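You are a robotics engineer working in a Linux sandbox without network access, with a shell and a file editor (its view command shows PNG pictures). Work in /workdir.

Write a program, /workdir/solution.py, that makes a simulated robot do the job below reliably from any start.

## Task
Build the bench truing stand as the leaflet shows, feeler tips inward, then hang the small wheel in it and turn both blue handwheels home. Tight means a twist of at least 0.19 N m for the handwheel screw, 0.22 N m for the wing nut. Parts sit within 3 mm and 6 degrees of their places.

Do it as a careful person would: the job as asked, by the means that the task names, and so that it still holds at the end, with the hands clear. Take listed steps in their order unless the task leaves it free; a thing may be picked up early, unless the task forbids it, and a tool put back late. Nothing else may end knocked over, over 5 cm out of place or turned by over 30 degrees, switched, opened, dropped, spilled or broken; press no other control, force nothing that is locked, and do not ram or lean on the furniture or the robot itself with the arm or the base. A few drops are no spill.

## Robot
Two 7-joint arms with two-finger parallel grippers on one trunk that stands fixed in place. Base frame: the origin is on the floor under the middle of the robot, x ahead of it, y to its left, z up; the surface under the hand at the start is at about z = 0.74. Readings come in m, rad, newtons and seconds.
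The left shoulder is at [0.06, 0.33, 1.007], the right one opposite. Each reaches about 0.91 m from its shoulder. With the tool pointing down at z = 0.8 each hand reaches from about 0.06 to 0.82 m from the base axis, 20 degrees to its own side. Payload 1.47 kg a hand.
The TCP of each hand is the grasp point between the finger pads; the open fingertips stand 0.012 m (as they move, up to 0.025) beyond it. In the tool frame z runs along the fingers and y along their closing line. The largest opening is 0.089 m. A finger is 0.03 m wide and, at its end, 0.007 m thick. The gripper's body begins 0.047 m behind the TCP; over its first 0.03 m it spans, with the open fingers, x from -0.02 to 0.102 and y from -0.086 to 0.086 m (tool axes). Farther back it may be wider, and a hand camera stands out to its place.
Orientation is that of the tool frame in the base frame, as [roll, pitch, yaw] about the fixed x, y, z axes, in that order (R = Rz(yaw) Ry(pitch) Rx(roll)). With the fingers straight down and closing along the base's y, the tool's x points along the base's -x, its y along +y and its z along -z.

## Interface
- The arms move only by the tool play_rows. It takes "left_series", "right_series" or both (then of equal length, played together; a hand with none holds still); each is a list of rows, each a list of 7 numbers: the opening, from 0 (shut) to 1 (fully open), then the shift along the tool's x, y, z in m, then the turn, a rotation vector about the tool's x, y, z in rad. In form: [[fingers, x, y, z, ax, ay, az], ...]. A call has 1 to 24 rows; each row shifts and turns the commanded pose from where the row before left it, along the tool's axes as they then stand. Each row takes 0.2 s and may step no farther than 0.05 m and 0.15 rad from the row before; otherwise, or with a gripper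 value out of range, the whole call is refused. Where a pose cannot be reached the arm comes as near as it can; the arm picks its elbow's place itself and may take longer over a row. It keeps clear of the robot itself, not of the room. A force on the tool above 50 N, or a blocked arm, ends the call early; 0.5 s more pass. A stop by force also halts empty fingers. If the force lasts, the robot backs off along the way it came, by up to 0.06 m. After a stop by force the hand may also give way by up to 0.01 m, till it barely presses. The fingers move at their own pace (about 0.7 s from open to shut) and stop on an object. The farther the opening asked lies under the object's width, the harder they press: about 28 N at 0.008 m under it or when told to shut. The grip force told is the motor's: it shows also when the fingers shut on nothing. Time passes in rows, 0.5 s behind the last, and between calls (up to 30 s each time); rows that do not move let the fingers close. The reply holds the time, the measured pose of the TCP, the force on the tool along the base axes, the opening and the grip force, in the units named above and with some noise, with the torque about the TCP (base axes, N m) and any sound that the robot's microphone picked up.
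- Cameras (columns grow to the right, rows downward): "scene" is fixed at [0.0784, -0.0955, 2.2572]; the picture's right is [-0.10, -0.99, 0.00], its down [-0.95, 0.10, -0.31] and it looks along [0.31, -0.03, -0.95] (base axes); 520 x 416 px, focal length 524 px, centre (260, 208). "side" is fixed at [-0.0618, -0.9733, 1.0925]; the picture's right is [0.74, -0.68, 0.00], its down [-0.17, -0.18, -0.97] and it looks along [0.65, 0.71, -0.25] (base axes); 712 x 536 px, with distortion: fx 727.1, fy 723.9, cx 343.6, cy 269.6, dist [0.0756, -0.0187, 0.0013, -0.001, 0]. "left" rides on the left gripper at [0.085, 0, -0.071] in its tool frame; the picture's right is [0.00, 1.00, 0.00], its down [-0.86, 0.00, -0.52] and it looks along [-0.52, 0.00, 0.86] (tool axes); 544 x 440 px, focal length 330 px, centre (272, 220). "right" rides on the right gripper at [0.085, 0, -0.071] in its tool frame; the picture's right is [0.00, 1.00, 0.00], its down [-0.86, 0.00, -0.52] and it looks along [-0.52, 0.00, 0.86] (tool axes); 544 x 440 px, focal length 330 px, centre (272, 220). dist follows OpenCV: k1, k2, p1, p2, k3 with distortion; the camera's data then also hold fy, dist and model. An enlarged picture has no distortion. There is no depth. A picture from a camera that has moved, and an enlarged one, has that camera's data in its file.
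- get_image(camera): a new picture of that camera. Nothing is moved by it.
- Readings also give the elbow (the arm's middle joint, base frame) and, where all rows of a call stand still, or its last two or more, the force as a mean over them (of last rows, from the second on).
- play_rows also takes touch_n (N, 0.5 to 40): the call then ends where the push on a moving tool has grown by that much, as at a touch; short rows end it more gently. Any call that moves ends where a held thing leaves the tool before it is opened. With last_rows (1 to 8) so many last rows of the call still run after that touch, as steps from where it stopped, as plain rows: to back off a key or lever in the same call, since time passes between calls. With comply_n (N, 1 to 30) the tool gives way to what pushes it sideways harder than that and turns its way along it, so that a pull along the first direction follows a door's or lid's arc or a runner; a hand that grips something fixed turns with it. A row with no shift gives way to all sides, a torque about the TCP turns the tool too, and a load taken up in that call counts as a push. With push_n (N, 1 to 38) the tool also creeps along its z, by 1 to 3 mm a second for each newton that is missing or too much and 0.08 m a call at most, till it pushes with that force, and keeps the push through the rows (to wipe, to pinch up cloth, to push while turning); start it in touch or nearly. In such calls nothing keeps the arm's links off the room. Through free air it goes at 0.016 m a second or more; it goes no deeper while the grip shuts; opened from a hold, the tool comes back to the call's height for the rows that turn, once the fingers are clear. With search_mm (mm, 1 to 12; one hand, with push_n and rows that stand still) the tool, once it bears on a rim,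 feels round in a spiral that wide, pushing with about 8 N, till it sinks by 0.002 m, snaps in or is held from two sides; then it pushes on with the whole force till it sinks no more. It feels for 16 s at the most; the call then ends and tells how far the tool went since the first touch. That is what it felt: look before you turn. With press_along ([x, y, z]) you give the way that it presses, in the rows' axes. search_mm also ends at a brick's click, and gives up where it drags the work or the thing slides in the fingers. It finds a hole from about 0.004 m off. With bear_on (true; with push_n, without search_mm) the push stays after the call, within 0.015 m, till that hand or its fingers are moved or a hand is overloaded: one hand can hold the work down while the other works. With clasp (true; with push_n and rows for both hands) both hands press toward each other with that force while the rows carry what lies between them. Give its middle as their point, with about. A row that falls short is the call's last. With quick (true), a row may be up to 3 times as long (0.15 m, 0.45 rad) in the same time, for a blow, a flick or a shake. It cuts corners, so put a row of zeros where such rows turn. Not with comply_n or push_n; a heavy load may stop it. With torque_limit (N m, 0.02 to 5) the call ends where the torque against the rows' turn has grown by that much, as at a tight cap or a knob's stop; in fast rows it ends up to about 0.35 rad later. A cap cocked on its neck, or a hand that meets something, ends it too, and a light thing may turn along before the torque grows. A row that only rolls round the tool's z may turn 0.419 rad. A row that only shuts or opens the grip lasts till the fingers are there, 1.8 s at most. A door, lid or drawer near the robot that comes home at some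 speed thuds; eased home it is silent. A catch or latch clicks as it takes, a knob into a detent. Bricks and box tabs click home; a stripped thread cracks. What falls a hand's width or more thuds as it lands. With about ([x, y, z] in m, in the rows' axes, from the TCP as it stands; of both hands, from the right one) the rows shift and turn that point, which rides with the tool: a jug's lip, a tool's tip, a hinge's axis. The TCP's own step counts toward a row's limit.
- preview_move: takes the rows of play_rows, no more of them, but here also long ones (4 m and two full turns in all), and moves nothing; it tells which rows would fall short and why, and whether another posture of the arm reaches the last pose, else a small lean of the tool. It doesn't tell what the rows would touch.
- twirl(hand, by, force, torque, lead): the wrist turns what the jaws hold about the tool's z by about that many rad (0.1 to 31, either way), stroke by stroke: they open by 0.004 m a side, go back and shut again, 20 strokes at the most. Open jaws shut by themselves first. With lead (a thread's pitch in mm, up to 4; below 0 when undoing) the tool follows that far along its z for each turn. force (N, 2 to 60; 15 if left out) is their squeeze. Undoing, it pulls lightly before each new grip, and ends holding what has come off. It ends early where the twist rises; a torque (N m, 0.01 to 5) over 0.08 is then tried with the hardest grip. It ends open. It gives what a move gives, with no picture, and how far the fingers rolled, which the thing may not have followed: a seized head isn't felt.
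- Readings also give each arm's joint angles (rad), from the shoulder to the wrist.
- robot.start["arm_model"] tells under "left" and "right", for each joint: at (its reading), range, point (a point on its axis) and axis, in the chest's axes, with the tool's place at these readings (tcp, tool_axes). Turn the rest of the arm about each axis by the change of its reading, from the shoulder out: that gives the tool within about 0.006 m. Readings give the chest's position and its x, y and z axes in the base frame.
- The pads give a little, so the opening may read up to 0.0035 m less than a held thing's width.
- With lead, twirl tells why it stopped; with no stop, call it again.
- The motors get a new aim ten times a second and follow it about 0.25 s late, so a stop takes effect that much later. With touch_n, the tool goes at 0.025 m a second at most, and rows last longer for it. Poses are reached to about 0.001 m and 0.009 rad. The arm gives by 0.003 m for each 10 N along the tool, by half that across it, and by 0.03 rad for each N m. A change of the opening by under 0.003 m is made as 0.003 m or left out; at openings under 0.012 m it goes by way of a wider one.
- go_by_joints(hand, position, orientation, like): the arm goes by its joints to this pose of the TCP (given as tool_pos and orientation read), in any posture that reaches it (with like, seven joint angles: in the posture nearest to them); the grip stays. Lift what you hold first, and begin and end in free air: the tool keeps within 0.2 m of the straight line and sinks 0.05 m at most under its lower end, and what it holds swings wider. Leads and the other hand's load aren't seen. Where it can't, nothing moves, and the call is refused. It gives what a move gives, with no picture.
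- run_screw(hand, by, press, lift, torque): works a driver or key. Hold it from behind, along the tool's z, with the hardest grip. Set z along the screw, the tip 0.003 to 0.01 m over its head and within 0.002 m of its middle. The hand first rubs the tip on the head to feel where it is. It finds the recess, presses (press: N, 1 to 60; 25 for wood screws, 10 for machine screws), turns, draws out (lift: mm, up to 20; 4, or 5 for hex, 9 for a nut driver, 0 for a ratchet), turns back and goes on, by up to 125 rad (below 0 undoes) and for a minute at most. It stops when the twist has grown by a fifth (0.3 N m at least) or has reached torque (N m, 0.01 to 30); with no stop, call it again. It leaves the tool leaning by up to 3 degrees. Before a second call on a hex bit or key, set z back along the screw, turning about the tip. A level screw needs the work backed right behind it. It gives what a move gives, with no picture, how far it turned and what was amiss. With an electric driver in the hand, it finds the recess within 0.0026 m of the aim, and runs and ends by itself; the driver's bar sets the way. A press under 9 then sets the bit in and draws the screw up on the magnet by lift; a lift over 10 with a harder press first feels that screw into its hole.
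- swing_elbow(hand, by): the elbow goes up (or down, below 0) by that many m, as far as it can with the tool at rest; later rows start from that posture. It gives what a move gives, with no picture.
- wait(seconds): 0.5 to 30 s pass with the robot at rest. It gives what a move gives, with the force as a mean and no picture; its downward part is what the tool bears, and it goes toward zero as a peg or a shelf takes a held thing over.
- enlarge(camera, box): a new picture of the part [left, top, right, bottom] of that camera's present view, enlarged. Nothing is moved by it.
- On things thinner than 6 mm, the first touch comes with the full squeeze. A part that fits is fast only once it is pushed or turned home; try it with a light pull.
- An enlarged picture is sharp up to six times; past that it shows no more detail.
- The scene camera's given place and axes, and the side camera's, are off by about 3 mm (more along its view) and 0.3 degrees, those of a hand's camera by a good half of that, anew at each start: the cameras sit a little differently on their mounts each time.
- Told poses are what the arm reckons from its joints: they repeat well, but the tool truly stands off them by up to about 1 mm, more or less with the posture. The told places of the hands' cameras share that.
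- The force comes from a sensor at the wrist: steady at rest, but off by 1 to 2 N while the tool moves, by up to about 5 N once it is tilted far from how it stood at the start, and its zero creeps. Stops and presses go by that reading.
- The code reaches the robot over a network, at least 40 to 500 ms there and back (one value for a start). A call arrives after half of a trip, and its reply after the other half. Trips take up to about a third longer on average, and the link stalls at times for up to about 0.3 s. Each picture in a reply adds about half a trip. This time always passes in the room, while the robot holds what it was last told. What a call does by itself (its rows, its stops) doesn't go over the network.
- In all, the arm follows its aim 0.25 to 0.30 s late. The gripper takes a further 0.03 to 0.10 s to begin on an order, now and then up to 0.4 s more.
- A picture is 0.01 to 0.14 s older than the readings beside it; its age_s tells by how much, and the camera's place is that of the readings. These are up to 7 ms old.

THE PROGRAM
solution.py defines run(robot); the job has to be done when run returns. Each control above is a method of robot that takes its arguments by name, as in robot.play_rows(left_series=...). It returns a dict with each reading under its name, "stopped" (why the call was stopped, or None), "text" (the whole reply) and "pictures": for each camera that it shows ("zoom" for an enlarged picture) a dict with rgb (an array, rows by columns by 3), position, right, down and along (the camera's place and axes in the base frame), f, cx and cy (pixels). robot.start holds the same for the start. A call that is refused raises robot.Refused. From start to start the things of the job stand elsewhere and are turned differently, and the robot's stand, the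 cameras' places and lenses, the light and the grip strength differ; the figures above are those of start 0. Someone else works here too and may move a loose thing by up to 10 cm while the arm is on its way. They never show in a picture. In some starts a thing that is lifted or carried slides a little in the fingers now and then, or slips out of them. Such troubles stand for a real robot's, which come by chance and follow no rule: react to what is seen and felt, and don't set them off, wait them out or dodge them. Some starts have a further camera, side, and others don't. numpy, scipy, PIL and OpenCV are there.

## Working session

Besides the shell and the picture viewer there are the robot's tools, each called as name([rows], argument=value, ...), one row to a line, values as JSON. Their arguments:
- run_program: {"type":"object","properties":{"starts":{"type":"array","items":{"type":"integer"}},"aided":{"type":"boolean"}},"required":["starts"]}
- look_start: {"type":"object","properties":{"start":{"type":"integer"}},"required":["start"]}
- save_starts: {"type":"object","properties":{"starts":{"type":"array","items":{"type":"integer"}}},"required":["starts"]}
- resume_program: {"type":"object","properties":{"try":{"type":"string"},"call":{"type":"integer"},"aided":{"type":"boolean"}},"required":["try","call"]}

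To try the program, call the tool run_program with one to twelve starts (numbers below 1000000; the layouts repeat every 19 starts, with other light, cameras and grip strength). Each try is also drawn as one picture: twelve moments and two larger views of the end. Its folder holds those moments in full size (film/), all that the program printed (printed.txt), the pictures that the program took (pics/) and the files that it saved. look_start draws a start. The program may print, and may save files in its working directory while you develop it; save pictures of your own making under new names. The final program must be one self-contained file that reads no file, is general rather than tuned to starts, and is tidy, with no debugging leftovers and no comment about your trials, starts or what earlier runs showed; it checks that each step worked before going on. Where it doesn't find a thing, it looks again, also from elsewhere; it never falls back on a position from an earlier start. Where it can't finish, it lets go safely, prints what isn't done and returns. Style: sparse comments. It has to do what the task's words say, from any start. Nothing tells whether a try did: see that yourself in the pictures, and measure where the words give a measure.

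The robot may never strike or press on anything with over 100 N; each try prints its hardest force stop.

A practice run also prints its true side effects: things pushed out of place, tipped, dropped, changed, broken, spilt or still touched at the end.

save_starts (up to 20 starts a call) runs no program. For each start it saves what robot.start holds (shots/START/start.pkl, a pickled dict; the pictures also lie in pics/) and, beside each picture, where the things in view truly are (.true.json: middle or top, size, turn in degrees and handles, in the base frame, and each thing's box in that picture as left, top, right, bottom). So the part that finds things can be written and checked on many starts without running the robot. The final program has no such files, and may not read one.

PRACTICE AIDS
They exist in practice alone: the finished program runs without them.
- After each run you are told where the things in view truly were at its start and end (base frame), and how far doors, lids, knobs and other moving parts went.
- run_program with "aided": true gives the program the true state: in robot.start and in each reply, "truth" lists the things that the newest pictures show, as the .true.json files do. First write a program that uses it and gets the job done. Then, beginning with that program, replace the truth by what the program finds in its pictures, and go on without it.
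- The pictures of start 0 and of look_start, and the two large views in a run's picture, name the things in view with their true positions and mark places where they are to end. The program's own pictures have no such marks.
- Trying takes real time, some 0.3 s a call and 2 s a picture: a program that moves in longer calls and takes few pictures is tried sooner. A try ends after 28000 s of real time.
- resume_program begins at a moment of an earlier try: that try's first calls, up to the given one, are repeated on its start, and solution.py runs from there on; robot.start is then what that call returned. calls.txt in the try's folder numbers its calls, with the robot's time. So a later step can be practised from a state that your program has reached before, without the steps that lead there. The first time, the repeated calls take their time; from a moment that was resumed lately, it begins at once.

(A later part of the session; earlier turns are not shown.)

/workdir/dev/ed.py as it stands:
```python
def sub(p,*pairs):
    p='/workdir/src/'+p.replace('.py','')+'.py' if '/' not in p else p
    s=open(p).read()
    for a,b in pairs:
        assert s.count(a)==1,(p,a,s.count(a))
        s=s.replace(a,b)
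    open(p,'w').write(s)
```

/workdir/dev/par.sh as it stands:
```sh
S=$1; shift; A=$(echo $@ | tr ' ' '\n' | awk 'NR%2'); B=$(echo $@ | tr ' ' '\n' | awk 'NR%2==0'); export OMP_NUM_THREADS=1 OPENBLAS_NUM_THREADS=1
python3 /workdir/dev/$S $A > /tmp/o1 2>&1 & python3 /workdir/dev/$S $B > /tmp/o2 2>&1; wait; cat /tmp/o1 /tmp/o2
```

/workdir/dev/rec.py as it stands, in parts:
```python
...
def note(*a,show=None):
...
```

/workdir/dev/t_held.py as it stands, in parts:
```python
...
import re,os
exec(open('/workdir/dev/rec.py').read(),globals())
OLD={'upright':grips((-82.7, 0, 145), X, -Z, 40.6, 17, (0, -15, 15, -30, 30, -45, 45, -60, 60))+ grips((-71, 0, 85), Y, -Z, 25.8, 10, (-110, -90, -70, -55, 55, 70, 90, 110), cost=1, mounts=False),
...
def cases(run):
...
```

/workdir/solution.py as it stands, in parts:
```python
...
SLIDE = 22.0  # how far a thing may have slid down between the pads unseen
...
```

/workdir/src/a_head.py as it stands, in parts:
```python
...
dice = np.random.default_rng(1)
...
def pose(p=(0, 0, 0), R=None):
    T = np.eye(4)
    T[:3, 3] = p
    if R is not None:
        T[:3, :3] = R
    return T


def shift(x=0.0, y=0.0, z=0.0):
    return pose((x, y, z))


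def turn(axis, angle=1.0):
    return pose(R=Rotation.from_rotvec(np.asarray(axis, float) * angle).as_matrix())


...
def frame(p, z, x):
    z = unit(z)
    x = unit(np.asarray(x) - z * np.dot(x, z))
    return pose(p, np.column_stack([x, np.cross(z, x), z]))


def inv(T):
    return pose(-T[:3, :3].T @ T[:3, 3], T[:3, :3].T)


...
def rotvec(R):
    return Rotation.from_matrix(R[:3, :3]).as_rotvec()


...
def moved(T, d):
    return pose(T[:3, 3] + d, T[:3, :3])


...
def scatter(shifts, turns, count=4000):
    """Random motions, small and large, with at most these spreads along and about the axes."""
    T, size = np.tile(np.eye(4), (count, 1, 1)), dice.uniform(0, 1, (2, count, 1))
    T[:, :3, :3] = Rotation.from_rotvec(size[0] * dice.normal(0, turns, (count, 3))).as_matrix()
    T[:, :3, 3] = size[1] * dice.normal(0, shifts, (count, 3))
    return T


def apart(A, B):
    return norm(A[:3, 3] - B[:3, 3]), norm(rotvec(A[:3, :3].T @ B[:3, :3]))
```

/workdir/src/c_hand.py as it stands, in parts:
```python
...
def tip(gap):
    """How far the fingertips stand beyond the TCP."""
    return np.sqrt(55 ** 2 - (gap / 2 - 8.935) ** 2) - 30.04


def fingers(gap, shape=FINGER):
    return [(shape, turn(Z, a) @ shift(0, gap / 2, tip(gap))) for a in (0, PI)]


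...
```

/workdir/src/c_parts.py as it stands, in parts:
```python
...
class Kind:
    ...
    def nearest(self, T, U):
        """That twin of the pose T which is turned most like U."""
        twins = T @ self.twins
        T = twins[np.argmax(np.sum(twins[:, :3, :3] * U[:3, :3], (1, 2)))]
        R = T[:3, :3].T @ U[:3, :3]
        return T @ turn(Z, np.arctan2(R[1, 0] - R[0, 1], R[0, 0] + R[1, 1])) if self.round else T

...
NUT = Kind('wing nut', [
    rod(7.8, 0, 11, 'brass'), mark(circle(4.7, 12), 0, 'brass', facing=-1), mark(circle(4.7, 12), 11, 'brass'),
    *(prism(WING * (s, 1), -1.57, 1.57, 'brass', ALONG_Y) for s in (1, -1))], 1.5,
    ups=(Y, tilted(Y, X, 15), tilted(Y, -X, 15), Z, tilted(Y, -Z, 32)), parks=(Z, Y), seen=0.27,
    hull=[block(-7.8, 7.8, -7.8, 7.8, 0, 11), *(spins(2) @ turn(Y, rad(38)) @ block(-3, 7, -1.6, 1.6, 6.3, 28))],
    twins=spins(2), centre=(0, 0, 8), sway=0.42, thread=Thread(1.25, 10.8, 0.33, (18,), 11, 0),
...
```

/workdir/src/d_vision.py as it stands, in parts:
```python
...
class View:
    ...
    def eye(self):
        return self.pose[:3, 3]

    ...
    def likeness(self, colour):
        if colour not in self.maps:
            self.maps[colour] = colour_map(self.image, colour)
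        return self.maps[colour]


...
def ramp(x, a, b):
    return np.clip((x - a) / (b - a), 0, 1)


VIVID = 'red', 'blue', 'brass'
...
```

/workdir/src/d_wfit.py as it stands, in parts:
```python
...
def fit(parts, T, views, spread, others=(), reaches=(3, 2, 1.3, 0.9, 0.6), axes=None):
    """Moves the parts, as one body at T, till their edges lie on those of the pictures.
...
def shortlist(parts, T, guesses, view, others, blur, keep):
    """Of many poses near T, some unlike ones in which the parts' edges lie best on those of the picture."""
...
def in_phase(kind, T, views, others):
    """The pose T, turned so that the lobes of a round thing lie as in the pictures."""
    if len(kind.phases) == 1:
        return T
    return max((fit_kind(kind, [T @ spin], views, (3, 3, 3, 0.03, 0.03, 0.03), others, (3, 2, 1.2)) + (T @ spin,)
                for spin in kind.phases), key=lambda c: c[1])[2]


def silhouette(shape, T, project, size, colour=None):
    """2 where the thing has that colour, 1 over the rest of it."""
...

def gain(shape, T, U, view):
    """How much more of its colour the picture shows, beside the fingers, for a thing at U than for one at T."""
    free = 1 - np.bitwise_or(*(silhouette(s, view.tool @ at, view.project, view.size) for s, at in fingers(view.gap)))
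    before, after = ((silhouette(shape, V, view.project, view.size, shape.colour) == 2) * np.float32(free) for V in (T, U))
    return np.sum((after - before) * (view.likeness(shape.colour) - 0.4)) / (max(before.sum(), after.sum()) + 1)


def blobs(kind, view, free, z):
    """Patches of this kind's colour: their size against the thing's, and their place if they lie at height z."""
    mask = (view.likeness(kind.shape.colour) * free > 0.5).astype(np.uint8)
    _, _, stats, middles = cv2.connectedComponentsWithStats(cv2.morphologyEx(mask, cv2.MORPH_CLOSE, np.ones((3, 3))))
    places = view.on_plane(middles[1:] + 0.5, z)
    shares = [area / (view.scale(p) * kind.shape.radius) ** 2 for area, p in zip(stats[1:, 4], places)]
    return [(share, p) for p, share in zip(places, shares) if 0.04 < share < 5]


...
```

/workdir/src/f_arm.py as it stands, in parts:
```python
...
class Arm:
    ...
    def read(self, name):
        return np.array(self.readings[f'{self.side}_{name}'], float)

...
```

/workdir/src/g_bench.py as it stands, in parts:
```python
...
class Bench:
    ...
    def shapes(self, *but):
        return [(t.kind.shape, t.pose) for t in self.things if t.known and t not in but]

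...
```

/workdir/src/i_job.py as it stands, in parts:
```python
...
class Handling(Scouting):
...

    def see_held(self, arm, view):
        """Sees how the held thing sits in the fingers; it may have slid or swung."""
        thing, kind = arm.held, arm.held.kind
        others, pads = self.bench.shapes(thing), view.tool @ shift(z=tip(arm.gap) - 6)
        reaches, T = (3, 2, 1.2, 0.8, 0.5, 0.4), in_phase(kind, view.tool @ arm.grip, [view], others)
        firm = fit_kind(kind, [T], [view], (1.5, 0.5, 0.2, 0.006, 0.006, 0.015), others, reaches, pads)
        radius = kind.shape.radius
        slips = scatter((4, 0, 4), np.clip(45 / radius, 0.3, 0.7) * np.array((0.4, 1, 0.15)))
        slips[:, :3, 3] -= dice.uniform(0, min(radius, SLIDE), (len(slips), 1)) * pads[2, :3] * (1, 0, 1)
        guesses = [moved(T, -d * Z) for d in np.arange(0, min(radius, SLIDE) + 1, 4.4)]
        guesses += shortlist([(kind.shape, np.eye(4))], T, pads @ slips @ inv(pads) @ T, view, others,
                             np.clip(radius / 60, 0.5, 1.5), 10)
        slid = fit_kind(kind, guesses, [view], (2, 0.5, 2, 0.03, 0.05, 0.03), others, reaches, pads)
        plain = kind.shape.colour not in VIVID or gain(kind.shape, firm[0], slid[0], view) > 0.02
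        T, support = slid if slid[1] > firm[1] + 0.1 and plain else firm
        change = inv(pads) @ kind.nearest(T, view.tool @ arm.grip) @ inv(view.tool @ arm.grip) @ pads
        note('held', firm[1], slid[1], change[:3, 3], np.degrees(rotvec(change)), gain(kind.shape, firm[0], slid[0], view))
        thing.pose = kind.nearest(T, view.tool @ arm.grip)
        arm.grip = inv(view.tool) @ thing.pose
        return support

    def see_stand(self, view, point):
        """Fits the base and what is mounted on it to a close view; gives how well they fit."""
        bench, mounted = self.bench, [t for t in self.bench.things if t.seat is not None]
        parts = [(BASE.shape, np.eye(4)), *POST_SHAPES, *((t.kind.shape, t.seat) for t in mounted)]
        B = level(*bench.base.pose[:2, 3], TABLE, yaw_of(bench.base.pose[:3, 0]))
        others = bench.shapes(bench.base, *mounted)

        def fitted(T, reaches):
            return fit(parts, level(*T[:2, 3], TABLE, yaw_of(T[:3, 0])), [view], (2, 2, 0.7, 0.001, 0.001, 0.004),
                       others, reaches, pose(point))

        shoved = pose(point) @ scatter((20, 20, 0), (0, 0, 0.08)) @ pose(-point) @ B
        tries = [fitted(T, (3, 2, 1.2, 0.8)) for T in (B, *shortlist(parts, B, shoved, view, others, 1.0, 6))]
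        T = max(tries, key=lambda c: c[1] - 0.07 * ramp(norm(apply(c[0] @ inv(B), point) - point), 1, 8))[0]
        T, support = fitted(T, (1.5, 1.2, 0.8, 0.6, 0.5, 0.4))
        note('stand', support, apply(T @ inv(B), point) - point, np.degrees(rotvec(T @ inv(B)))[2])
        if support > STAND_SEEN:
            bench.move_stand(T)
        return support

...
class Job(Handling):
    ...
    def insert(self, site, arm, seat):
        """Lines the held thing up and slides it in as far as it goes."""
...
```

View /tmp/m.png

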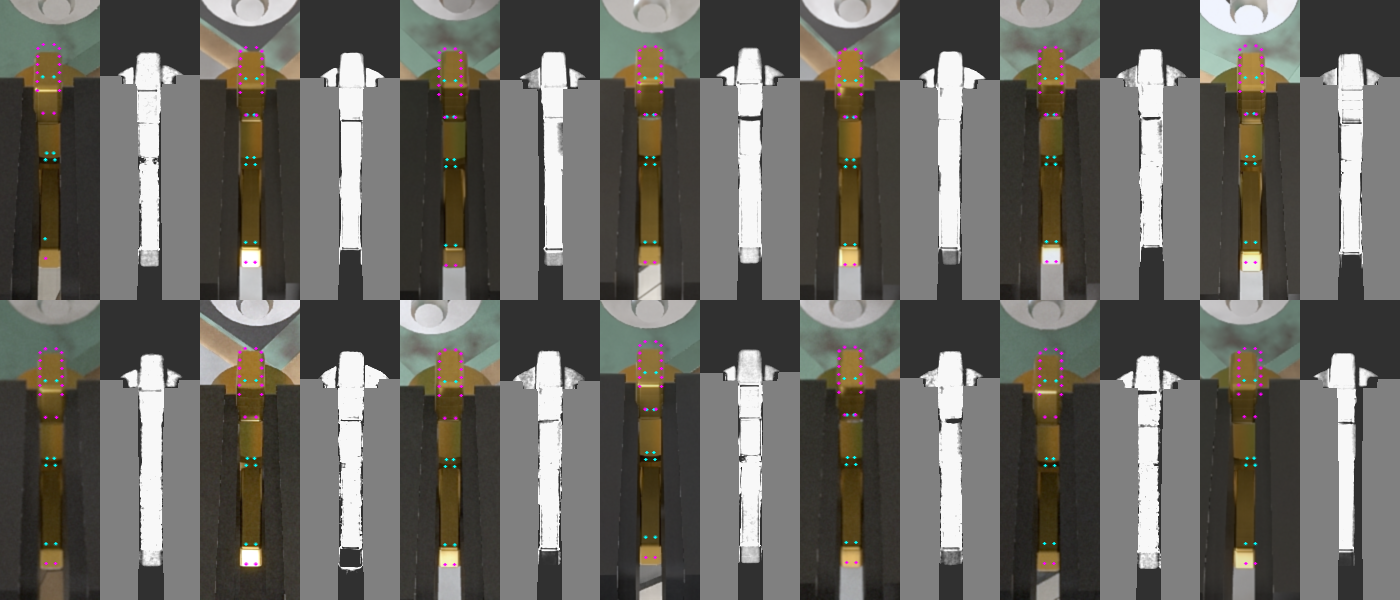

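```bash
cd /workdir; cat > /tmp/e.py <<'E'
import sys; sys.path.insert(0,'/workdir/dev')
from ed import sub
s=open('/workdir/src/i_job.py').read()
a=s.index("    def see_held("); b=s.index("    def see_stand(")
s=s[:a]+'''    def see_held(self, arm, view):
        """Sees how the held thing sits in the fingers; it may have slid or swung."""
        thing, kind, radius = arm.held, arm.held.kind, arm.held.kind.shape.radius
        others, pads = self.bench.shapes(thing), view.tool @ shift(z=tip(arm.gap) - 6)
        T, parts = in_phase(kind, view.tool @ arm.grip, [view], others), [(kind.shape, np.eye(4))]

        def fitted(U, spread, axes, favour):
            U, support = fit(parts, U, [view], spread, others, (3, 2, 1.2, 0.8, 0.5, 0.4), axes)
            filled = fill(kind.shape, U, T, view) if kind.shape.colour in VIVID else 0
            return favour + (0.2 * support + 3 * filled if kind is NUT else support + filled), U

        slips = scatter((4, 0, 4), np.clip(45 / radius, 0.3, 0.7) * np.array((0.4, 1, 0.15)))
        slips[:, :3, 3] -= dice.uniform(0, min(radius, SLIDE), (len(slips), 1)) * pads[2, :3] * (1, 0, 1)
        swung = shortlist(parts, T, pads @ slips @ inv(pads) @ T, view, others, np.clip(radius / 60, 0.5, 1.5), 10)
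        plumb = frame(pads[:3, 3], -Z, np.cross(pads[:3, 1], -Z))
        fits = [fitted(T, (1.5, 0.5, 0.2, 0.006, 0.006, 0.015), pads, 0.15),
                *(fitted(moved(T, -d * Z), (0.7, 0.5, 2, 0.02, 0.02, 0.02), plumb, 0.07)
                  for d in np.arange(0, min(radius, SLIDE) + 1, 3.6)),
                *(fitted(U, (2, 0.5, 2, 0.03, 0.05, 0.03), pads, 0) for U in (T, *swung))]
        thing.pose = kind.nearest(max(fits, key=lambda c: c[0])[1], view.tool @ arm.grip)
        change = inv(pads) @ thing.pose @ inv(view.tool @ arm.grip) @ pads
        note('held', fits[0][0], max(c[0] for c in fits[1:]), change[:3, 3], np.degrees(rotvec(change)))
        arm.grip = inv(view.tool) @ thing.pose

'''+s[b:]
open('/workdir/src/i_job.py','w').write(s)
s=open('/workdir/src/d_wfit.py').read()
a=s.index("def gain("); b=s.index("def blobs(")
s=s[:a]+'''def fill(shape, T, usual, view):
    """How much of its colour a held thing at T explains, against the area that it shows in its usual pose."""
    free = 1 - np.bitwise_or(*(silhouette(s, view.tool @ at, view.project, view.size) for s, at in fingers(view.gap)))
    due, area = ((silhouette(shape, U, view.project, view.size, shape.colour) == 2) & (free > 0) for U in (T, usual))
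    return np.sum(view.likeness(shape.colour)[due] - 0.4) / (area.sum() + 200)


'''+s[b:]
open('/workdir/src/d_wfit.py','w').write(s)
E
python3 /tmp/e.py; cat > dev/t_held2.py <<'E'
from t_held import *
import lib
for a in sys.argv[1:]:
    last=-9
    for n,job,arm,view,m in cases(a):
        k=arm.held.kind
        if a[-2:]=='56' and n>300 or a[-2:]=='49' and n>100: continue
        was=float(m.group(3))>float(m.group(2))+0.1; sim=k is NUT and arm.gap<6 and n>last+30
        if sim: last=n
        g0=arm.grip.copy(); res=[]; show=was or sim
        for P in [np.eye(4)]+([shift(z=-4),shift(z=-2)@turn(Y,0.3)] if sim else []):
            arm.grip=shift(z=tip(4)-3)@P@shift(z=3-tip(4))@g0; out=[]; lib.note=lambda *a,**kw:out.append(a); job.see_held(arm,view); o=out[-1]
            d=k.nearest(arm.grip,g0); res.append('%.2f %.2f %s %.0f'%(o[1],o[2],((d-g0)@pose(k.centre))[:3,3].round(1),57*apart(d,g0)[1])); show|=o[2]>o[1]
        if show: print(a[-2:],n,k.name[:4],'WAS '+m.group(2)+' '+m.group(3)+' '+re.sub(' +',' ',m.group(4)) if was else '',re.sub(' +',' ',' | '.join(res)),flush=True)
E
cd dev; time bash par.sh t_held2.py $(cd ../runs; ls -d 037_start*) 2>&1 | cut -c1-190
```

```text
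46 228 wing  1.31 1.47 [-1.4 -0.2 -0.1] 14
46 254 wing  1.36 1.27 [-1.4 -0.2 -0. ] 0 | 1.43 1.38 [ 1.5 -0.2 -4. ] 0 | 1.15 1.08 [ 2.1 -0.3 -2.4] 17
46 384 wing  1.34 1.53 [-1.6 -0.3 0.1] 8
46 411 wing  1.33 1.25 [-0.5 -0.1 -0. ] 0 | 1.38 1.34 [ 2.3 -0. -4. ] 0 | 1.25 1.17 [ 2.7 0. -2.4] 17
46 503 wing  1.38 1.27 [-0.8 0. -0. ] 0 | 1.41 1.36 [ 2.1 -0. -4. ] 0 | 1.29 1.22 [ 2.6 0.1 -2.4] 17
48 116 wash WAS 0.46 0.60 [0.01 0.4 0.4 ] [ 1.52 -0.94 -0.56] 0.61 0.60 [0.3 0. 0. ] 0
48 216 wing  1.47 1.39 [-0.1 -0.1 -0. ] 0 | 1.53 1.50 [ 2.6 -0. -4. ] 0 | 1.25 1.17 [ 2.4 0.1 -2.4] 17
48 312 wing  1.46 1.39 [ 0.2 -0. -0. ] 0 | 1.52 1.50 [ 3. -0. -3.9] 0 | 1.29 1.22 [ 3.1 0. -2.4] 17
48 407 wing  1.48 1.40 [-0.3 -0.1 -0. ] 0 | 1.53 1.50 [ 2.5 0. -4. ] 0 | 1.35 1.27 [ 2.7 0. -2.4] 17
48 614 hand  1.16 1.18 [-0.3 -0.1 -0.4] 0
50 227 wing  1.47 1.66 [-2.3 -0.1 0.3] 9
50 250 wing  1.54 1.45 [-0.1 -0.1 -0. ] 0 | 1.58 1.56 [ 2.7 0.1 -4. ] 0 | 1.32 1.24 [ 2.8 0. -2.4] 17
50 487 wing  1.35 1.28 [-0.3 0.1 -0. ] 0 | 1.40 1.37 [ 2.7 -0. -3.9] 0 | 1.28 1.19 [ 2. 0.1 -2.4] 17
52 228 wing  1.29 1.53 [-2.5 0.1 -0.2] 16
52 251 wing  1.40 1.30 [-0.8 -0. -0. ] 0 | 1.44 1.41 [ 2.1 -0. -4. ] 0 | 1.21 1.13 [ 2.1 0. -2.4] 17
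52 344 wing  1.32 1.48 [-3. 0.1 1.2] 17
52 365 wing  1.40 1.31 [-0.7 0. -0. ] 0 | 1.47 1.42 [ 2.1 -0. -4. ] 0 | 1.28 1.23 [ 2.1 0.1 -2.4] 17
52 459 wing WAS 0.27 0.41 [-0.41 0.22 1.78] [0.63 4.96 0.55] 1.42 1.33 [-0.4 -0. -0. ] 0 | 1.52 1.45 [ 2.5 0. -4. ] 0 | 1.36 1.29 [ 2.7 -0. -2.4] 17
52 578 whee WAS 0.56 0.68 [ 1.22 -0.3 -1.63] [-0.04 -0. 0.29] 0.83 0.75 [ 0.3 -0.4 -0.1] 0
52 600 hand WAS 0.51 0.76 [0.02 0.04 0.03] [-0.19 0.62 -0.23] 1.01 1.20 [-0. 0.1 1.3] 0
54 168 wash  0.72 0.74 [-0.5 -0. 0.2] 1
54 229 wing  0.98 1.10 [-7.2 -0.2 3.5] 6
54 252 wing  1.31 1.21 [-1.4 -0.2 -0. ] 0 | 1.34 1.30 [ 1.5 -0.2 -4. ] 0 | 1.13 1.06 [ 2. -0. -2.4] 17
56 59 upri WAS 0.21 0.48 [-2.54 -0.71 5.87] [-0.63 0.37 -0.59] 0.31 0.58 [-1.9 0.4 5.9] 1
56 61 upri  0.40 0.55 [-1.6 0.3 5.5] 1
56 214 wing  1.37 1.28 [-1.1 -0.3 -0. ] 0 | 1.42 1.37 [ 1.7 -0.3 -4. ] 0 | 1.13 1.10 [ 2.2 -0.5 -2.4] 17
47 142 wash WAS 0.28 0.43 [-0.41 0.13 -2.73] [ 0.86 -2.8 0.15] 0.40 0.49 [ 0.2 0.1 -3.9] 0
47 144 wash  0.35 0.53 [ 0.1 -0. -4. ] 0
47 195 wash WAS 0.14 0.62 [-2.71 0.09 -2.6 ] [-0.74 0.24 -0. ] 0.29 0.60 [-6.1 0. 0.9] 5
47 197 wash  0.45 0.58 [-4.7 0.1 -0.6] 4
47 249 wing  1.35 1.28 [1.5 0.4 0. ] 0 | 0.84 1.36 [-0.2 0.4 2.4] 0 | 1.16 1.12 [ 3.7 0.4 -2.4] 17
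47 348 wing  1.20 1.55 [-0.6 -0.1 -1.9] 19
47 372 wing  1.15 1.06 [-0.4 0.3 -0. ] 0 | 1.18 1.13 [ 2.3 0.4 -4. ] 0 | 1.00 0.90 [ 2.9 0.5 -2.4] 17
47 443 wing  0.63 0.83 [-3.7 -0.4 0.1] 3
47 467 wing  1.24 1.13 [-0.8 0.3 -0. ] 0 | 1.27 1.21 [ 1.9 0.3 -4. ] 0 | 1.09 1.00 [ 2.4 0.4 -2.4] 17
47 602 whee WAS 0.20 0.71 [-6.74 0.78 21.63] [ 0.13 0. -0.06] 0.30 0.77 [-7.2 0.6 21.3] 0
47 604 whee  0.42 0.74 [-7. 0.8 20.9] 0
47 689 hand  1.15 1.16 [ 0.1 0.5 -0.9] 0
49 86 gaug WAS 0.07 0.32 [ 6.75 -0.24 11.78] [ 2.51 21.77 0.72] 0.23 0.42 [10.9 -0. 10.6] 22
51 221 wing  1.31 1.47 [-2.4 -0.1 0.3] 18
51 250 wing  1.48 1.40 [-0.1 -0. -0. ] 0 | 1.55 1.50 [ 2.8 -0. -4. ] 0 | 1.31 1.21 [ 2.4 0. -2.4] 17
51 351 wing  1.29 1.17 [-1. 0.1 -0. ] 0 | 1.35 1.28 [ 1.6 0.2 -4. ] 0 | 1.22 1.15 [ 1.8 0.2 -2.4] 17
51 470 wing  1.30 1.43 [-1.2 0.2 0. ] 14
51 497 wing  1.44 1.35 [-0.3 0.2 -0. ] 0 | 1.47 1.43 [ 2.5 0.2 -4. ] 0 | 1.30 1.23 [ 2.1 -0. -2.4] 17
51 643 hand WAS 0.67 0.79 [ 0.05 0.01 -1.55] [0.11 0.66 0.14] 1.18 1.22 [ 0.2 -0. -1.6] 0
53 221 wing  1.45 1.37 [-1.3 -0.3 -0. ] 0 | 1.51 1.48 [ 1.7 -0.2 -4. ] 0 | 1.25 1.20 [ 2.3 -0.1 -2.4] 17
53 315 wing  1.30 1.41 [-3.3 -0. 0.9] 15
53 341 wing  1.38 1.27 [-0.2 -0.1 -0. ] 0 | 1.43 1.38 [ 2.7 -0.2 -3.9] 0 | 1.24 1.17 [ 2.8 -0. -2.4] 17
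53 343 wing WAS 0.28 0.44 [-0.35 0.27 1.54] [0.36 5.33 0.49] 1.37 1.28 [-0.1 -0. -0. ] 0
53 461 wing  1.43 1.33 [-0.5 -0. -0. ] 0 | 1.48 1.43 [ 2.4 -0.1 -4. ] 0 | 1.29 1.20 [ 2.6 -0.1 -2.4] 17
53 588 whee WAS 0.53 0.64 [ 0.47 -0.55 -0.98] [ 0.25 0. -0.24] 0.80 0.73 [-0.8 -0.7 -0.1] 0
53 677 hand WAS 0.45 0.66 [-0.15 -0.05 -0.35] [-0.29 0.33 -0.8 ] 1.20 1.11 [ 0. -0.2 -0.3] 0
55 215 wing  1.42 1.57 [-1.5 0. -0.5] 14
55 241 wing  1.52 1.44 [-0.5 -0. -0. ] 0 | 1.59 1.55 [ 2.4 0.1 -4. ] 0 | 1.31 1.22 [ 2.7 0.1 -2.4] 17
55 330 wing  1.43 1.30 [-0.9 0. -0. ] 0 | 1.45 1.41 [ 2.2 0.2 -4. ] 0 | 1.25 1.17 [ 2.5 0.2 -2.4] 17
55 419 wing  1.48 1.38 [-1. -0. -0.] 0 | 1.54 1.51 [ 2. 0. -4.] 0 | 1.26 1.18 [ 1.8 -0. -2.4] 17
55 568 hand  1.01 1.11 [ 0.3 0. -1.3] 0
55 631 hand WAS 0.50 0.63 [-0.17 0.09 -0.58] [0. 0.01 0.1 ] 1.26 1.19 [ 0.3 0. -0.1] 0
57 189 wing  0.48 0.56 [-5.4 -0. 5.5] 4
57 207 wing  0.93 0.82 [-0.6 -0.7 -0. ] 1 | 0.94 0.88 [ 2.2 -0.7 -4. ] 1 | 0.77 0.67 [ 2.2 -0.7 -2.4] 17
57 209 wing WAS 0.24 0.37 [ 0.11 -0.12 2.41] [ 0.05 -60.79 1.41] 0.97 0.86 [-0.6 -0.7 -0. ] 1
57 327 wing  0.90 0.79 [-0.6 -0.7 -0. ] 1 | 0.92 0.84 [ 2.1 -0.6 -4. ] 1 | 0.84 0.73 [ 2.3 -0.7 -2.4] 17
57 412 wing WAS 0.21 0.39 [-0.59 -0.95 -1.62] [-1.21 20.94 0.4 ] 0.88 0.78 [-1. -0.5 -0. ] 0 | 0.91 0.84 [ 1.7 -0.6 -4. ] 1 | 0.71 0.67 [ 2.5 -0.7 -2.4] 17
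57 453 wing  0.88 0.79 [-1.2 -0.6 -0. ] 0 | 0.92 0.85 [ 1.7 -0.6 -4. ] 0 | 0.75 0.68 [ 1.6 -0.7 -2.4] 17
57 696 hand WAS 0.38 0.65 [ 0.47 -0.93 -1.72] [-0. -0.09 -0.53] 1.04 1.21 [ 0.7 -0.8 -1.7] 0
real	1m51.321s
user	3m15.338s
sys	0m4.637s
```

```bash
cd /workdir; cat > /tmp/e.py <<'E'
import sys; sys.path.insert(0,'/workdir/dev')
from ed import sub
sub('i_job',("""            return favour + (0.2 * support + 3 * filled if kind is NUT else support + filled), U
""","""            if kind is NUT and arm.gap < 6:  # seen edge-on, it shows too few edges to go by
                aside = (U - T)[:3, 3] @ pads[:3, 0]
                return favour + 0.2 * support + 3 * filled - 0.15 * ramp(abs(aside + 0.5), 1, 2.2), U
            return favour + support + 0.5 * filled, U
"""))
E
python3 /tmp/e.py; cd dev; time bash par.sh t_held2.py $(cd ../runs; ls -d 037_start*) 2>&1 | cut -c1-190
```

```text
46 228 wing  0.61 0.84 [-1.4 -0.2 -0.1] 14
46 254 wing  1.36 1.27 [-1.4 -0.2 -0. ] 0 | 1.30 1.38 [-0.1 -0.2 -1.8] 0 | 1.15 1.08 [ 2.1 -0.3 -2.4] 17
46 384 wing  0.65 0.90 [-1.5 -0.2 0. ] 14
46 411 wing  1.33 1.25 [-0.5 -0.1 -0. ] 0 | 1.23 1.34 [ 0.2 -0.1 -0.9] 0 | 1.25 1.17 [ 2.7 0. -2.4] 17
46 503 wing  1.38 1.27 [-0.8 0. -0. ] 0 | 1.26 1.36 [-0.1 0. -1. ] 0 | 1.29 1.22 [ 2.6 0.1 -2.4] 17
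48 116 wash WAS 0.46 0.60 [0.01 0.4 0.4 ] [ 1.52 -0.94 -0.56] 0.61 0.60 [0.3 0. 0. ] 0
48 216 wing  1.47 1.39 [-0.1 -0.1 -0. ] 0 | 1.38 1.50 [ 0.2 0. -0.7] 0 | 1.25 1.17 [ 2.4 0.1 -2.4] 17
48 312 wing  1.46 1.39 [ 0.2 -0. -0. ] 0 | 1.37 1.50 [ 0.2 -0. -0. ] 0 | 1.28 1.22 [ 3.1 0. -2.4] 17
48 407 wing  1.48 1.40 [-0.3 -0.1 -0. ] 0 | 1.38 1.50 [ 0.1 -0. -0.5] 0 | 1.35 1.27 [ 2.7 0. -2.4] 17
48 614 hand  0.92 0.94 [-0.3 -0.1 -0.4] 0
50 227 wing  0.68 0.99 [-2.3 -0.1 0.3] 9
50 250 wing  1.54 1.45 [-0.1 -0.1 -0. ] 0 | 1.43 1.56 [ 0.1 -0.1 -0.4] 0 | 1.32 1.24 [ 2.8 0. -2.4] 17
50 487 wing  1.35 1.28 [-0.3 0.1 -0. ] 0 | 1.25 1.37 [ 0.1 0. -0.5] 0 | 1.28 1.19 [ 2. 0.1 -2.4] 17
52 228 wing  0.57 0.89 [-0.6 0.1 -1.7] 16
52 251 wing  1.40 1.30 [-0.8 -0. -0. ] 0 | 1.29 1.41 [-0.1 0. -0.9] 0 | 1.21 1.13 [ 2.1 0. -2.4] 17
52 344 wing  0.62 0.81 [-1.7 0.2 0.1] 15
52 365 wing  1.40 1.31 [-0.7 0. -0. ] 0 | 1.32 1.42 [ 0. -0. -0.9] 0 | 1.28 1.23 [ 2.1 0.1 -2.4] 17
52 459 wing WAS 0.27 0.41 [-0.41 0.22 1.78] [0.63 4.96 0.55] 1.42 1.33 [-0.4 -0. -0. ] 0 | 1.37 1.45 [ 0.4 -0. -1. ] 0 | 1.36 1.29 [ 2.7 -0. -2.4] 17
52 578 whee WAS 0.56 0.68 [ 1.22 -0.3 -1.63] [-0.04 -0. 0.29] 0.83 0.75 [ 0.3 -0.4 -0.1] 0
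52 600 hand WAS 0.51 0.76 [0.02 0.04 0.03] [-0.19 0.62 -0.23] 0.84 1.02 [-0. 0.1 1.3] 0
54 168 wash  0.72 0.74 [-0.5 -0. 0.2] 1
54 229 wing  0.48 0.74 [-14.6 -0.4 9. ] 11
54 252 wing  1.31 1.21 [-1.4 -0.2 -0. ] 0 | 1.21 1.30 [-0.2 -0.1 -1.4] 0 | 1.13 1.06 [ 2. -0. -2.4] 17
56 59 upri WAS 0.21 0.48 [-2.54 -0.71 5.87] [-0.63 0.37 -0.59] 0.31 0.58 [-1.9 0.4 5.9] 1
56 61 upri  0.40 0.55 [-1.6 0.3 5.5] 1
56 214 wing  1.37 1.28 [-1.1 -0.3 -0. ] 0 | 1.27 1.37 [-0. -0.3 -1.3] 1 | 1.13 1.10 [ 2.2 -0.5 -2.4] 17
47 142 wash WAS 0.28 0.43 [-0.41 0.13 -2.73] [ 0.86 -2.8 0.15] 0.40 0.49 [ 0.2 0.1 -3.9] 0
47 144 wash  0.35 0.53 [ 0.1 -0. -4. ] 0
47 195 wash WAS 0.14 0.62 [-2.71 0.09 -2.6 ] [-0.74 0.24 -0. ] 0.29 0.60 [-6.1 0. 0.9] 5
47 197 wash  0.45 0.58 [-4.7 0.1 -0.6] 4
47 249 wing  1.23 1.28 [-0.2 0.3 2.5] 0 | 0.78 1.36 [-0.2 0.4 2.4] 0 | 1.07 1.12 [ 2.5 0.3 -1.5] 17
47 251 wing  1.31 1.39 [0.1 0.3 2. ] 0
47 322 wing  0.76 0.86 [-0.2 -0. -4.2] 0
47 348 wing  0.47 0.90 [-0.4 -0.2 -2. ] 18
47 372 wing  1.15 1.06 [-0.4 0.3 -0. ] 0 | 1.03 1.13 [ 0. 0.2 -0.6] 0 | 1.00 0.90 [ 2.9 0.5 -2.4] 17
47 443 wing  0.41 0.60 [-3.7 -0.4 0.1] 3
47 467 wing  1.24 1.13 [-0.8 0.3 -0. ] 0 | 1.12 1.21 [ 0.1 0.3 -1.3] 0 | 1.09 1.00 [ 2.4 0.4 -2.4] 17
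47 602 whee WAS 0.20 0.71 [-6.74 0.78 21.63] [ 0.13 0. -0.06] 0.30 0.77 [-7.2 0.6 21.3] 0
47 604 whee  0.42 0.74 [-7. 0.8 20.9] 0
47 689 hand  0.91 0.92 [ 0.1 0.5 -0.9] 0
49 86 gaug WAS 0.07 0.32 [ 6.75 -0.24 11.78] [ 2.51 21.77 0.72] 0.23 0.42 [10.9 -0. 10.6] 22
51 221 wing  0.61 0.83 [-2.4 -0.1 0.3] 18
51 250 wing  1.48 1.40 [-0.1 -0. -0. ] 0 | 1.40 1.50 [ 0.2 -0. -0.3] 0 | 1.31 1.21 [ 2.4 0. -2.4] 17
51 351 wing  1.29 1.17 [-1. 0.1 -0. ] 0 | 1.20 1.28 [ 0.3 -0.1 -2.1] 0 | 1.22 1.15 [ 1.8 0.2 -2.4] 17
51 470 wing  0.60 0.79 [-1.2 0.2 0. ] 14
51 497 wing  1.44 1.35 [-0.3 0.2 -0. ] 0 | 1.32 1.43 [ 0.5 0.2 -1.4] 0 | 1.30 1.23 [ 2.1 -0. -2.4] 17
51 643 hand WAS 0.67 0.79 [ 0.05 0.01 -1.55] [0.11 0.66 0.14] 0.99 1.04 [ 0.2 -0. -1.6] 0
53 221 wing  1.45 1.37 [-1.3 -0.3 -0. ] 0 | 1.36 1.48 [-0.2 -0.3 -1.2] 1 | 1.25 1.20 [ 2.3 -0.1 -2.4] 17
53 315 wing  0.61 0.76 [-3.3 -0. 0.9] 15
53 341 wing  1.38 1.27 [-0.2 -0.1 -0. ] 0 | 1.28 1.38 [ 0.5 -0.1 -1. ] 0 | 1.24 1.17 [ 2.8 -0. -2.4] 17
53 343 wing WAS 0.28 0.44 [-0.35 0.27 1.54] [0.36 5.33 0.49] 1.37 1.28 [-0.1 -0. -0. ] 0
53 461 wing  1.43 1.33 [-0.5 -0. -0. ] 0 | 1.33 1.43 [ 0.1 -0. -0.7] 0 | 1.29 1.20 [ 2.6 -0.1 -2.4] 17
53 588 whee WAS 0.53 0.64 [ 0.47 -0.55 -0.98] [ 0.25 0. -0.24] 0.80 0.73 [-0.8 -0.7 -0.1] 0
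53 677 hand WAS 0.45 0.66 [-0.15 -0.05 -0.35] [-0.29 0.33 -0.8 ] 1.00 0.91 [ 0. -0.2 -0.3] 0
55 215 wing  0.62 0.85 [-0.6 -0. -1.2] 12
55 241 wing  1.52 1.44 [-0.5 -0. -0. ] 0 | 1.44 1.55 [-0.1 -0. -0.4] 0 | 1.31 1.22 [ 2.7 0.1 -2.4] 17
55 330 wing  1.43 1.30 [-0.9 0. -0. ] 0 | 1.30 1.41 [ 0. 0.2 -0.9] 0 | 1.25 1.17 [ 2.5 0.2 -2.4] 17
55 419 wing  1.48 1.38 [-1. -0. -0.] 0 | 1.39 1.51 [-0.1 0. -1.2] 0 | 1.26 1.18 [ 1.8 -0. -2.4] 17
55 568 hand  0.81 0.91 [ 0.3 0. -1.3] 0
55 631 hand WAS 0.50 0.63 [-0.17 0.09 -0.58] [0. 0.01 0.1 ] 1.01 0.94 [ 0.3 0. -0.1] 0
57 189 wing  0.40 0.54 [-5.9 -0.8 4.1] 11
57 207 wing  0.93 0.82 [-0.6 -0.7 -0. ] 1 | 0.79 0.88 [ 0. -0.6 -0.9] 1 | 0.77 0.67 [ 2.2 -0.7 -2.4] 17
57 209 wing WAS 0.24 0.37 [ 0.11 -0.12 2.41] [ 0.05 -60.79 1.41] 0.97 0.86 [-0.6 -0.7 -0. ] 1
57 327 wing  0.90 0.79 [-0.6 -0.7 -0. ] 1 | 0.77 0.84 [ 0. -0.5 -1. ] 1 | 0.84 0.73 [ 2.3 -0.7 -2.4] 17
57 392 wing  0.84 0.91 [-1.9 -0.8 -1. ] 4
57 412 wing WAS 0.21 0.39 [-0.59 -0.95 -1.62] [-1.21 20.94 0.4 ] 0.88 0.78 [-1. -0.5 -0. ] 0 | 0.76 0.84 [-0.1 -0.5 -1.3] 1 | 0.71 0.67 [ 2.5 -0.7 -2.4] 17
57 453 wing  0.88 0.79 [-1.2 -0.6 -0. ] 0 | 0.77 0.85 [ 0.4 -0.5 -2.3] 1 | 0.75 0.68 [ 1.6 -0.7 -2.4] 17
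57 696 hand WAS 0.38 0.65 [ 0.47 -0.93 -1.72] [-0. -0.09 -0.53] 0.78 0.96 [ 0.7 -0.8 -1.7] 0
real	2m3.478s
user	3m31.535s
sys	0m5.162s
```

```bash
cd /workdir; ls; ls src dev; wc -l src/*; cat build.py; cat dev/rec.py; nproc
```

```text
__pycache__
build.py
dev
lg
mm
mont.py
motion.py
pics
runs
shots
show_truth.py
solution.py
src
start0
dev:
both.sh
calib.py
conf.json
ed.py
lib.py
models0.py
par.sh
rec.py
rect.py
src_bak_028
src_bak_037
stock
stock2
t_35.py
t_adj.py
t_calls.py
t_chain.py
t_cmd.py
t_crop.py
t_dbg.py
t_dbg2.py
t_dbg3.py
t_false.py
t_fe.py
t_held.py
t_held2.py
t_held3.py
t_hit.py
t_hops.py
t_map.py
t_maps.py
t_mc.py
t_mnt.py
t_nut.py
t_plan.py
t_plan2.py
t_r1.py
t_r2.py
t_seek.py
t_seek2.py
t_stand.py
t_stock.py
t_stock2.py
t_str.py
t_tilt.py
t_tmp.py
t_trav.py
t_way.py
t_way2.py
x1.py
x10.py
x2.py
x3.py
x4.py
x5.py
x6.py
x7.py
x8.py
x9.py

src:
a_head.py
b_shape.py
c_hand.py
c_parts.py
d_vision.py
d_wfit.py
e_chain.py
f_arm.py
g_bench.py
h_plan.py
i_job.py
   118 src/a_head.py
   151 src/b_shape.py
    32 src/c_hand.py
   219 src/c_parts.py
   167 src/d_vision.py
   202 src/d_wfit.py
    77 src/e_chain.py
   305 src/f_arm.py
   218 src/g_bench.py
   166 src/h_plan.py
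   666 src/i_job.py
  2321 total
import sys,glob
parts=[open(f).read().strip('\n') for f in sorted(glob.glob('/workdir/src/[a-z]_*.py'))]
for extra in sys.argv[1:]: parts.append(open(extra).read().strip('\n').replace("json.load(open('/workdir/dev/conf.json'))",repr(__import__('json').load(open('/workdir/dev/conf.json')))))
open('/workdir/solution.py','w').write('\n\n\n'.join(parts)+'\n')
import pickle,time,os,sys,traceback,json,glob
np.set_printoptions(precision=2,suppress=True,linewidth=200)
DEV=json.load(open('/workdir/dev/conf.json'))
class Rec:
    def __init__(s,robot):
        s.robot=robot; s.start=robot.start; s.Refused=robot.Refused; s.n=0; s.t=0; s.truth=None; s.rd={k:v for k,v in robot.start.items() if k!='pictures'}; s.shots=[]; s.calls=[]
    def __getattr__(s,name):
        f=getattr(s.robot,name)
        def g(**k):
            s.n+=1; r=f(**k); s.t=r.get('t',s.t)
            s.rd.update({a:b for a,b in r.items() if a!='pictures'})
            s.calls.append(dict(n=s.n,name=name,k=k,stopped=r.get('stopped'),rd={a:b for a,b in r.items() if a.startswith(('left','right')) or a=='t'}))
            if s.n%10==0 or r.get('stopped'): pickle.dump(s.calls,open('calls.pkl','wb'))
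            ex={a:b for a,b in r.items() if not a.startswith(('left','right','chest','pictures','text','stopped','truth')) and a!='t' and name not in('preview_move','enlarge','get_image') and 'since the first' not in a and 'stops so far' not in a}
            st=(r.get('stopped') or '').replace('the force on the tool changed by as much as was asked','touch').split('; the commanded')[0]
            if (st and 'touch' not in st) or ex or name=='twirl' or 'search_mm' in k: note('  reply',name,st[:140],ex or '',[l for l in r['text'].split('\n') if not l.startswith(('left','right','chest','t:','stopped in'))] if name=='twirl' else '')
            if name=='preview_move' and 'fall short' in r['text']: note('  preview',r['text'][:300].replace('\n',' '),np.array(s.rd[list(k)[0][:-7]+'_joint angles']))
            if name in('get_image','enlarge'):
                p=list(r['pictures'].values())[0]
                s.truth=r.get('truth'); s.shots.append(dict(n=s.n,cam=k['camera'],rd={a:b for a,b in s.rd.items() if a!='arm_model'},pic={a:b for a,b in p.items() if a!='rgb'}))
                pickle.dump(s.shots,open('shots.pkl','wb'))
            return r
        return g
REC=JOB=None
NAMES={'base':'stand base','upright':'stand upright','gauge bar':'gauge bar','washer':'stud washer','wing nut':'wing nut','feeler':'rim feeler','handwheel':'handwheel screw','wheel':'small spoked wheel'}
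def overlay(view,items,gamma=0.8):
    im=np.ascontiguousarray((255*np.clip(view.image/255,0,1)**gamma).astype(np.uint8)[:,:,::-1])
    for sh,T in items:
        i,o=visible_edges(sh,T,view,[x for x in items if x[1] is not T]+view.blocks)
        for (u,v),oo in zip(view.project(apply(T,sh.points[i])),o):
            cv2.circle(im,(int((u-.5)*8),int((v-.5)*8)),8,(255,0,255) if oo else (255,255,0),-1,cv2.LINE_AA,3)
    return im
def note(*a,show=None):
    n,t=(REC.n,REC.t) if REC else (0,0)
    line='[%d %.0fs] '%(n,t)+' '.join('%.2f'%x if isinstance(x,(float,np.floating)) else str(x) for x in a).replace('array','')
    if REC is None: print(line); return
    if REC.truth and JOB and a[0] in('aim','set down','mounted','relocate','searched'):
        def err(k,T):
            c=apply(T,k.shape.corners); m=(c.min(0)+c.max(0))/2 if k is not BASE else apply(T,k.shape.middle)
            d=[m-1000*np.array(x['centre']) for x in REC.truth if x['name']==NAMES.get(k.name) and 'centre' in x]
            return min(d,key=norm).round(1) if d else None
        h=[x.held for x in JOB.arms if x.held]
        if a[0] in('aim','set down') and h: line+=' ERR %s'%err(h[0].kind,h[0].pose)
        elif show: k=[k for k in KIT if k.shape is show[1][-1][0]]; line+=' ERR %s'%err(k[0],show[1][-1][1]) if k else ''
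        if a[0]=='aim': line+=' B %s'%err(BASE,JOB.bench.base.pose)
    open('log.txt','a').write(line+'\n')
    if show: cv2.imwrite('ov_%04d_%s.png'%(n,str(a[0]).replace(' ','')),overlay(*show))
KINDS={k.name:k for k in (BASE,LEAFLET,TRAY,UPRIGHT,BAR,WASHER,NUT,FEELER,SCREW,WHEEL,CRADLE,CHOCK)}
def dump_state(job):
    b=job.bench; ix=lambda t:None if t is None else b.things.index(t)
    return dict(n=REC.n,back=b.back,things=[{**t.__dict__,'kind':t.kind.name} for t in b.things],sites=[{k:v for k,v in s.__dict__.items() if k in('done',)}|dict(thing=ix(s.thing)) for s in job.sites],
      arms=[{k:v for k,v in a.__dict__.items() if k not in('robot','readings','chain','held')}|dict(held=ix(a.held)) for a in job.arms],rd={k:v for k,v in job.arms[0].readings.items() if k!='pictures'})
def load_state(robot,st):
    class S: pass
    r=S(); r.start={**st['rd'],'pictures':{a['side']:a['lens'] for a in st['arms']}}
    job=Job(r); b=job.bench; b.back=st.get('back',775)
    for d in st['things']:
        t=Thing(KINDS[d['kind']],d['pose']); t.__dict__.update({k:v for k,v in d.items() if k!='kind'}); b.things.append(t)
    for s,d in zip(job.sites,st['sites']): s.__dict__.update(d); s.thing=None if d['thing'] is None else b.things[d['thing']]; s.done=d.get('done',s.thing is not None)
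    for a,d in zip(job.arms,st['arms']): a.__dict__.update(d); a.robot=robot; a.held=None if d['held'] is None else b.things[d['held']]
    return job
class Enough(BaseException): pass
def checkpoint(job,site):
    k=job.sites.index(site) if isinstance(site,Site) else site
    if REC is None: return
    note('=== site',k); pickle.dump(dump_state(job),open('state_%s_%d.pkl'%(k,REC.n),'wb'))
    if k==DEV.get('until'): raise Enough()
def run(robot):
    global REC,JOB
    REC=Rec(robot)
    if DEV.get('state'):
        st=pickle.load(open(glob.glob('/workdir/runs/'+DEV['state'])[0],'rb')); REC.n=DEV.get('call',st['n']); st['rd'].update({k:v for k,v in robot.start.items() if k!='pictures'}); REC.rd.update(st['rd']); job=load_state(REC,st); note('resumed',st['rd']['t'],robot.start.get('t'))
    else: job=Job(REC)
    JOB=job
    for k in DEV.get('skip',[]): job.sites[k].skip=True
    try:
        exec(open('/workdir/dev/'+DEV['script']).read(),globals()|dict(job=job)) if DEV.get('script') else job.work()
        if not DEV.get('script'): job.withdraw()
    except Enough: pass
    except Exception:
        note(traceback.format_exc()); print('FAILED',traceback.format_exc().split('\n')[-2]); job.withdraw()
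2
```

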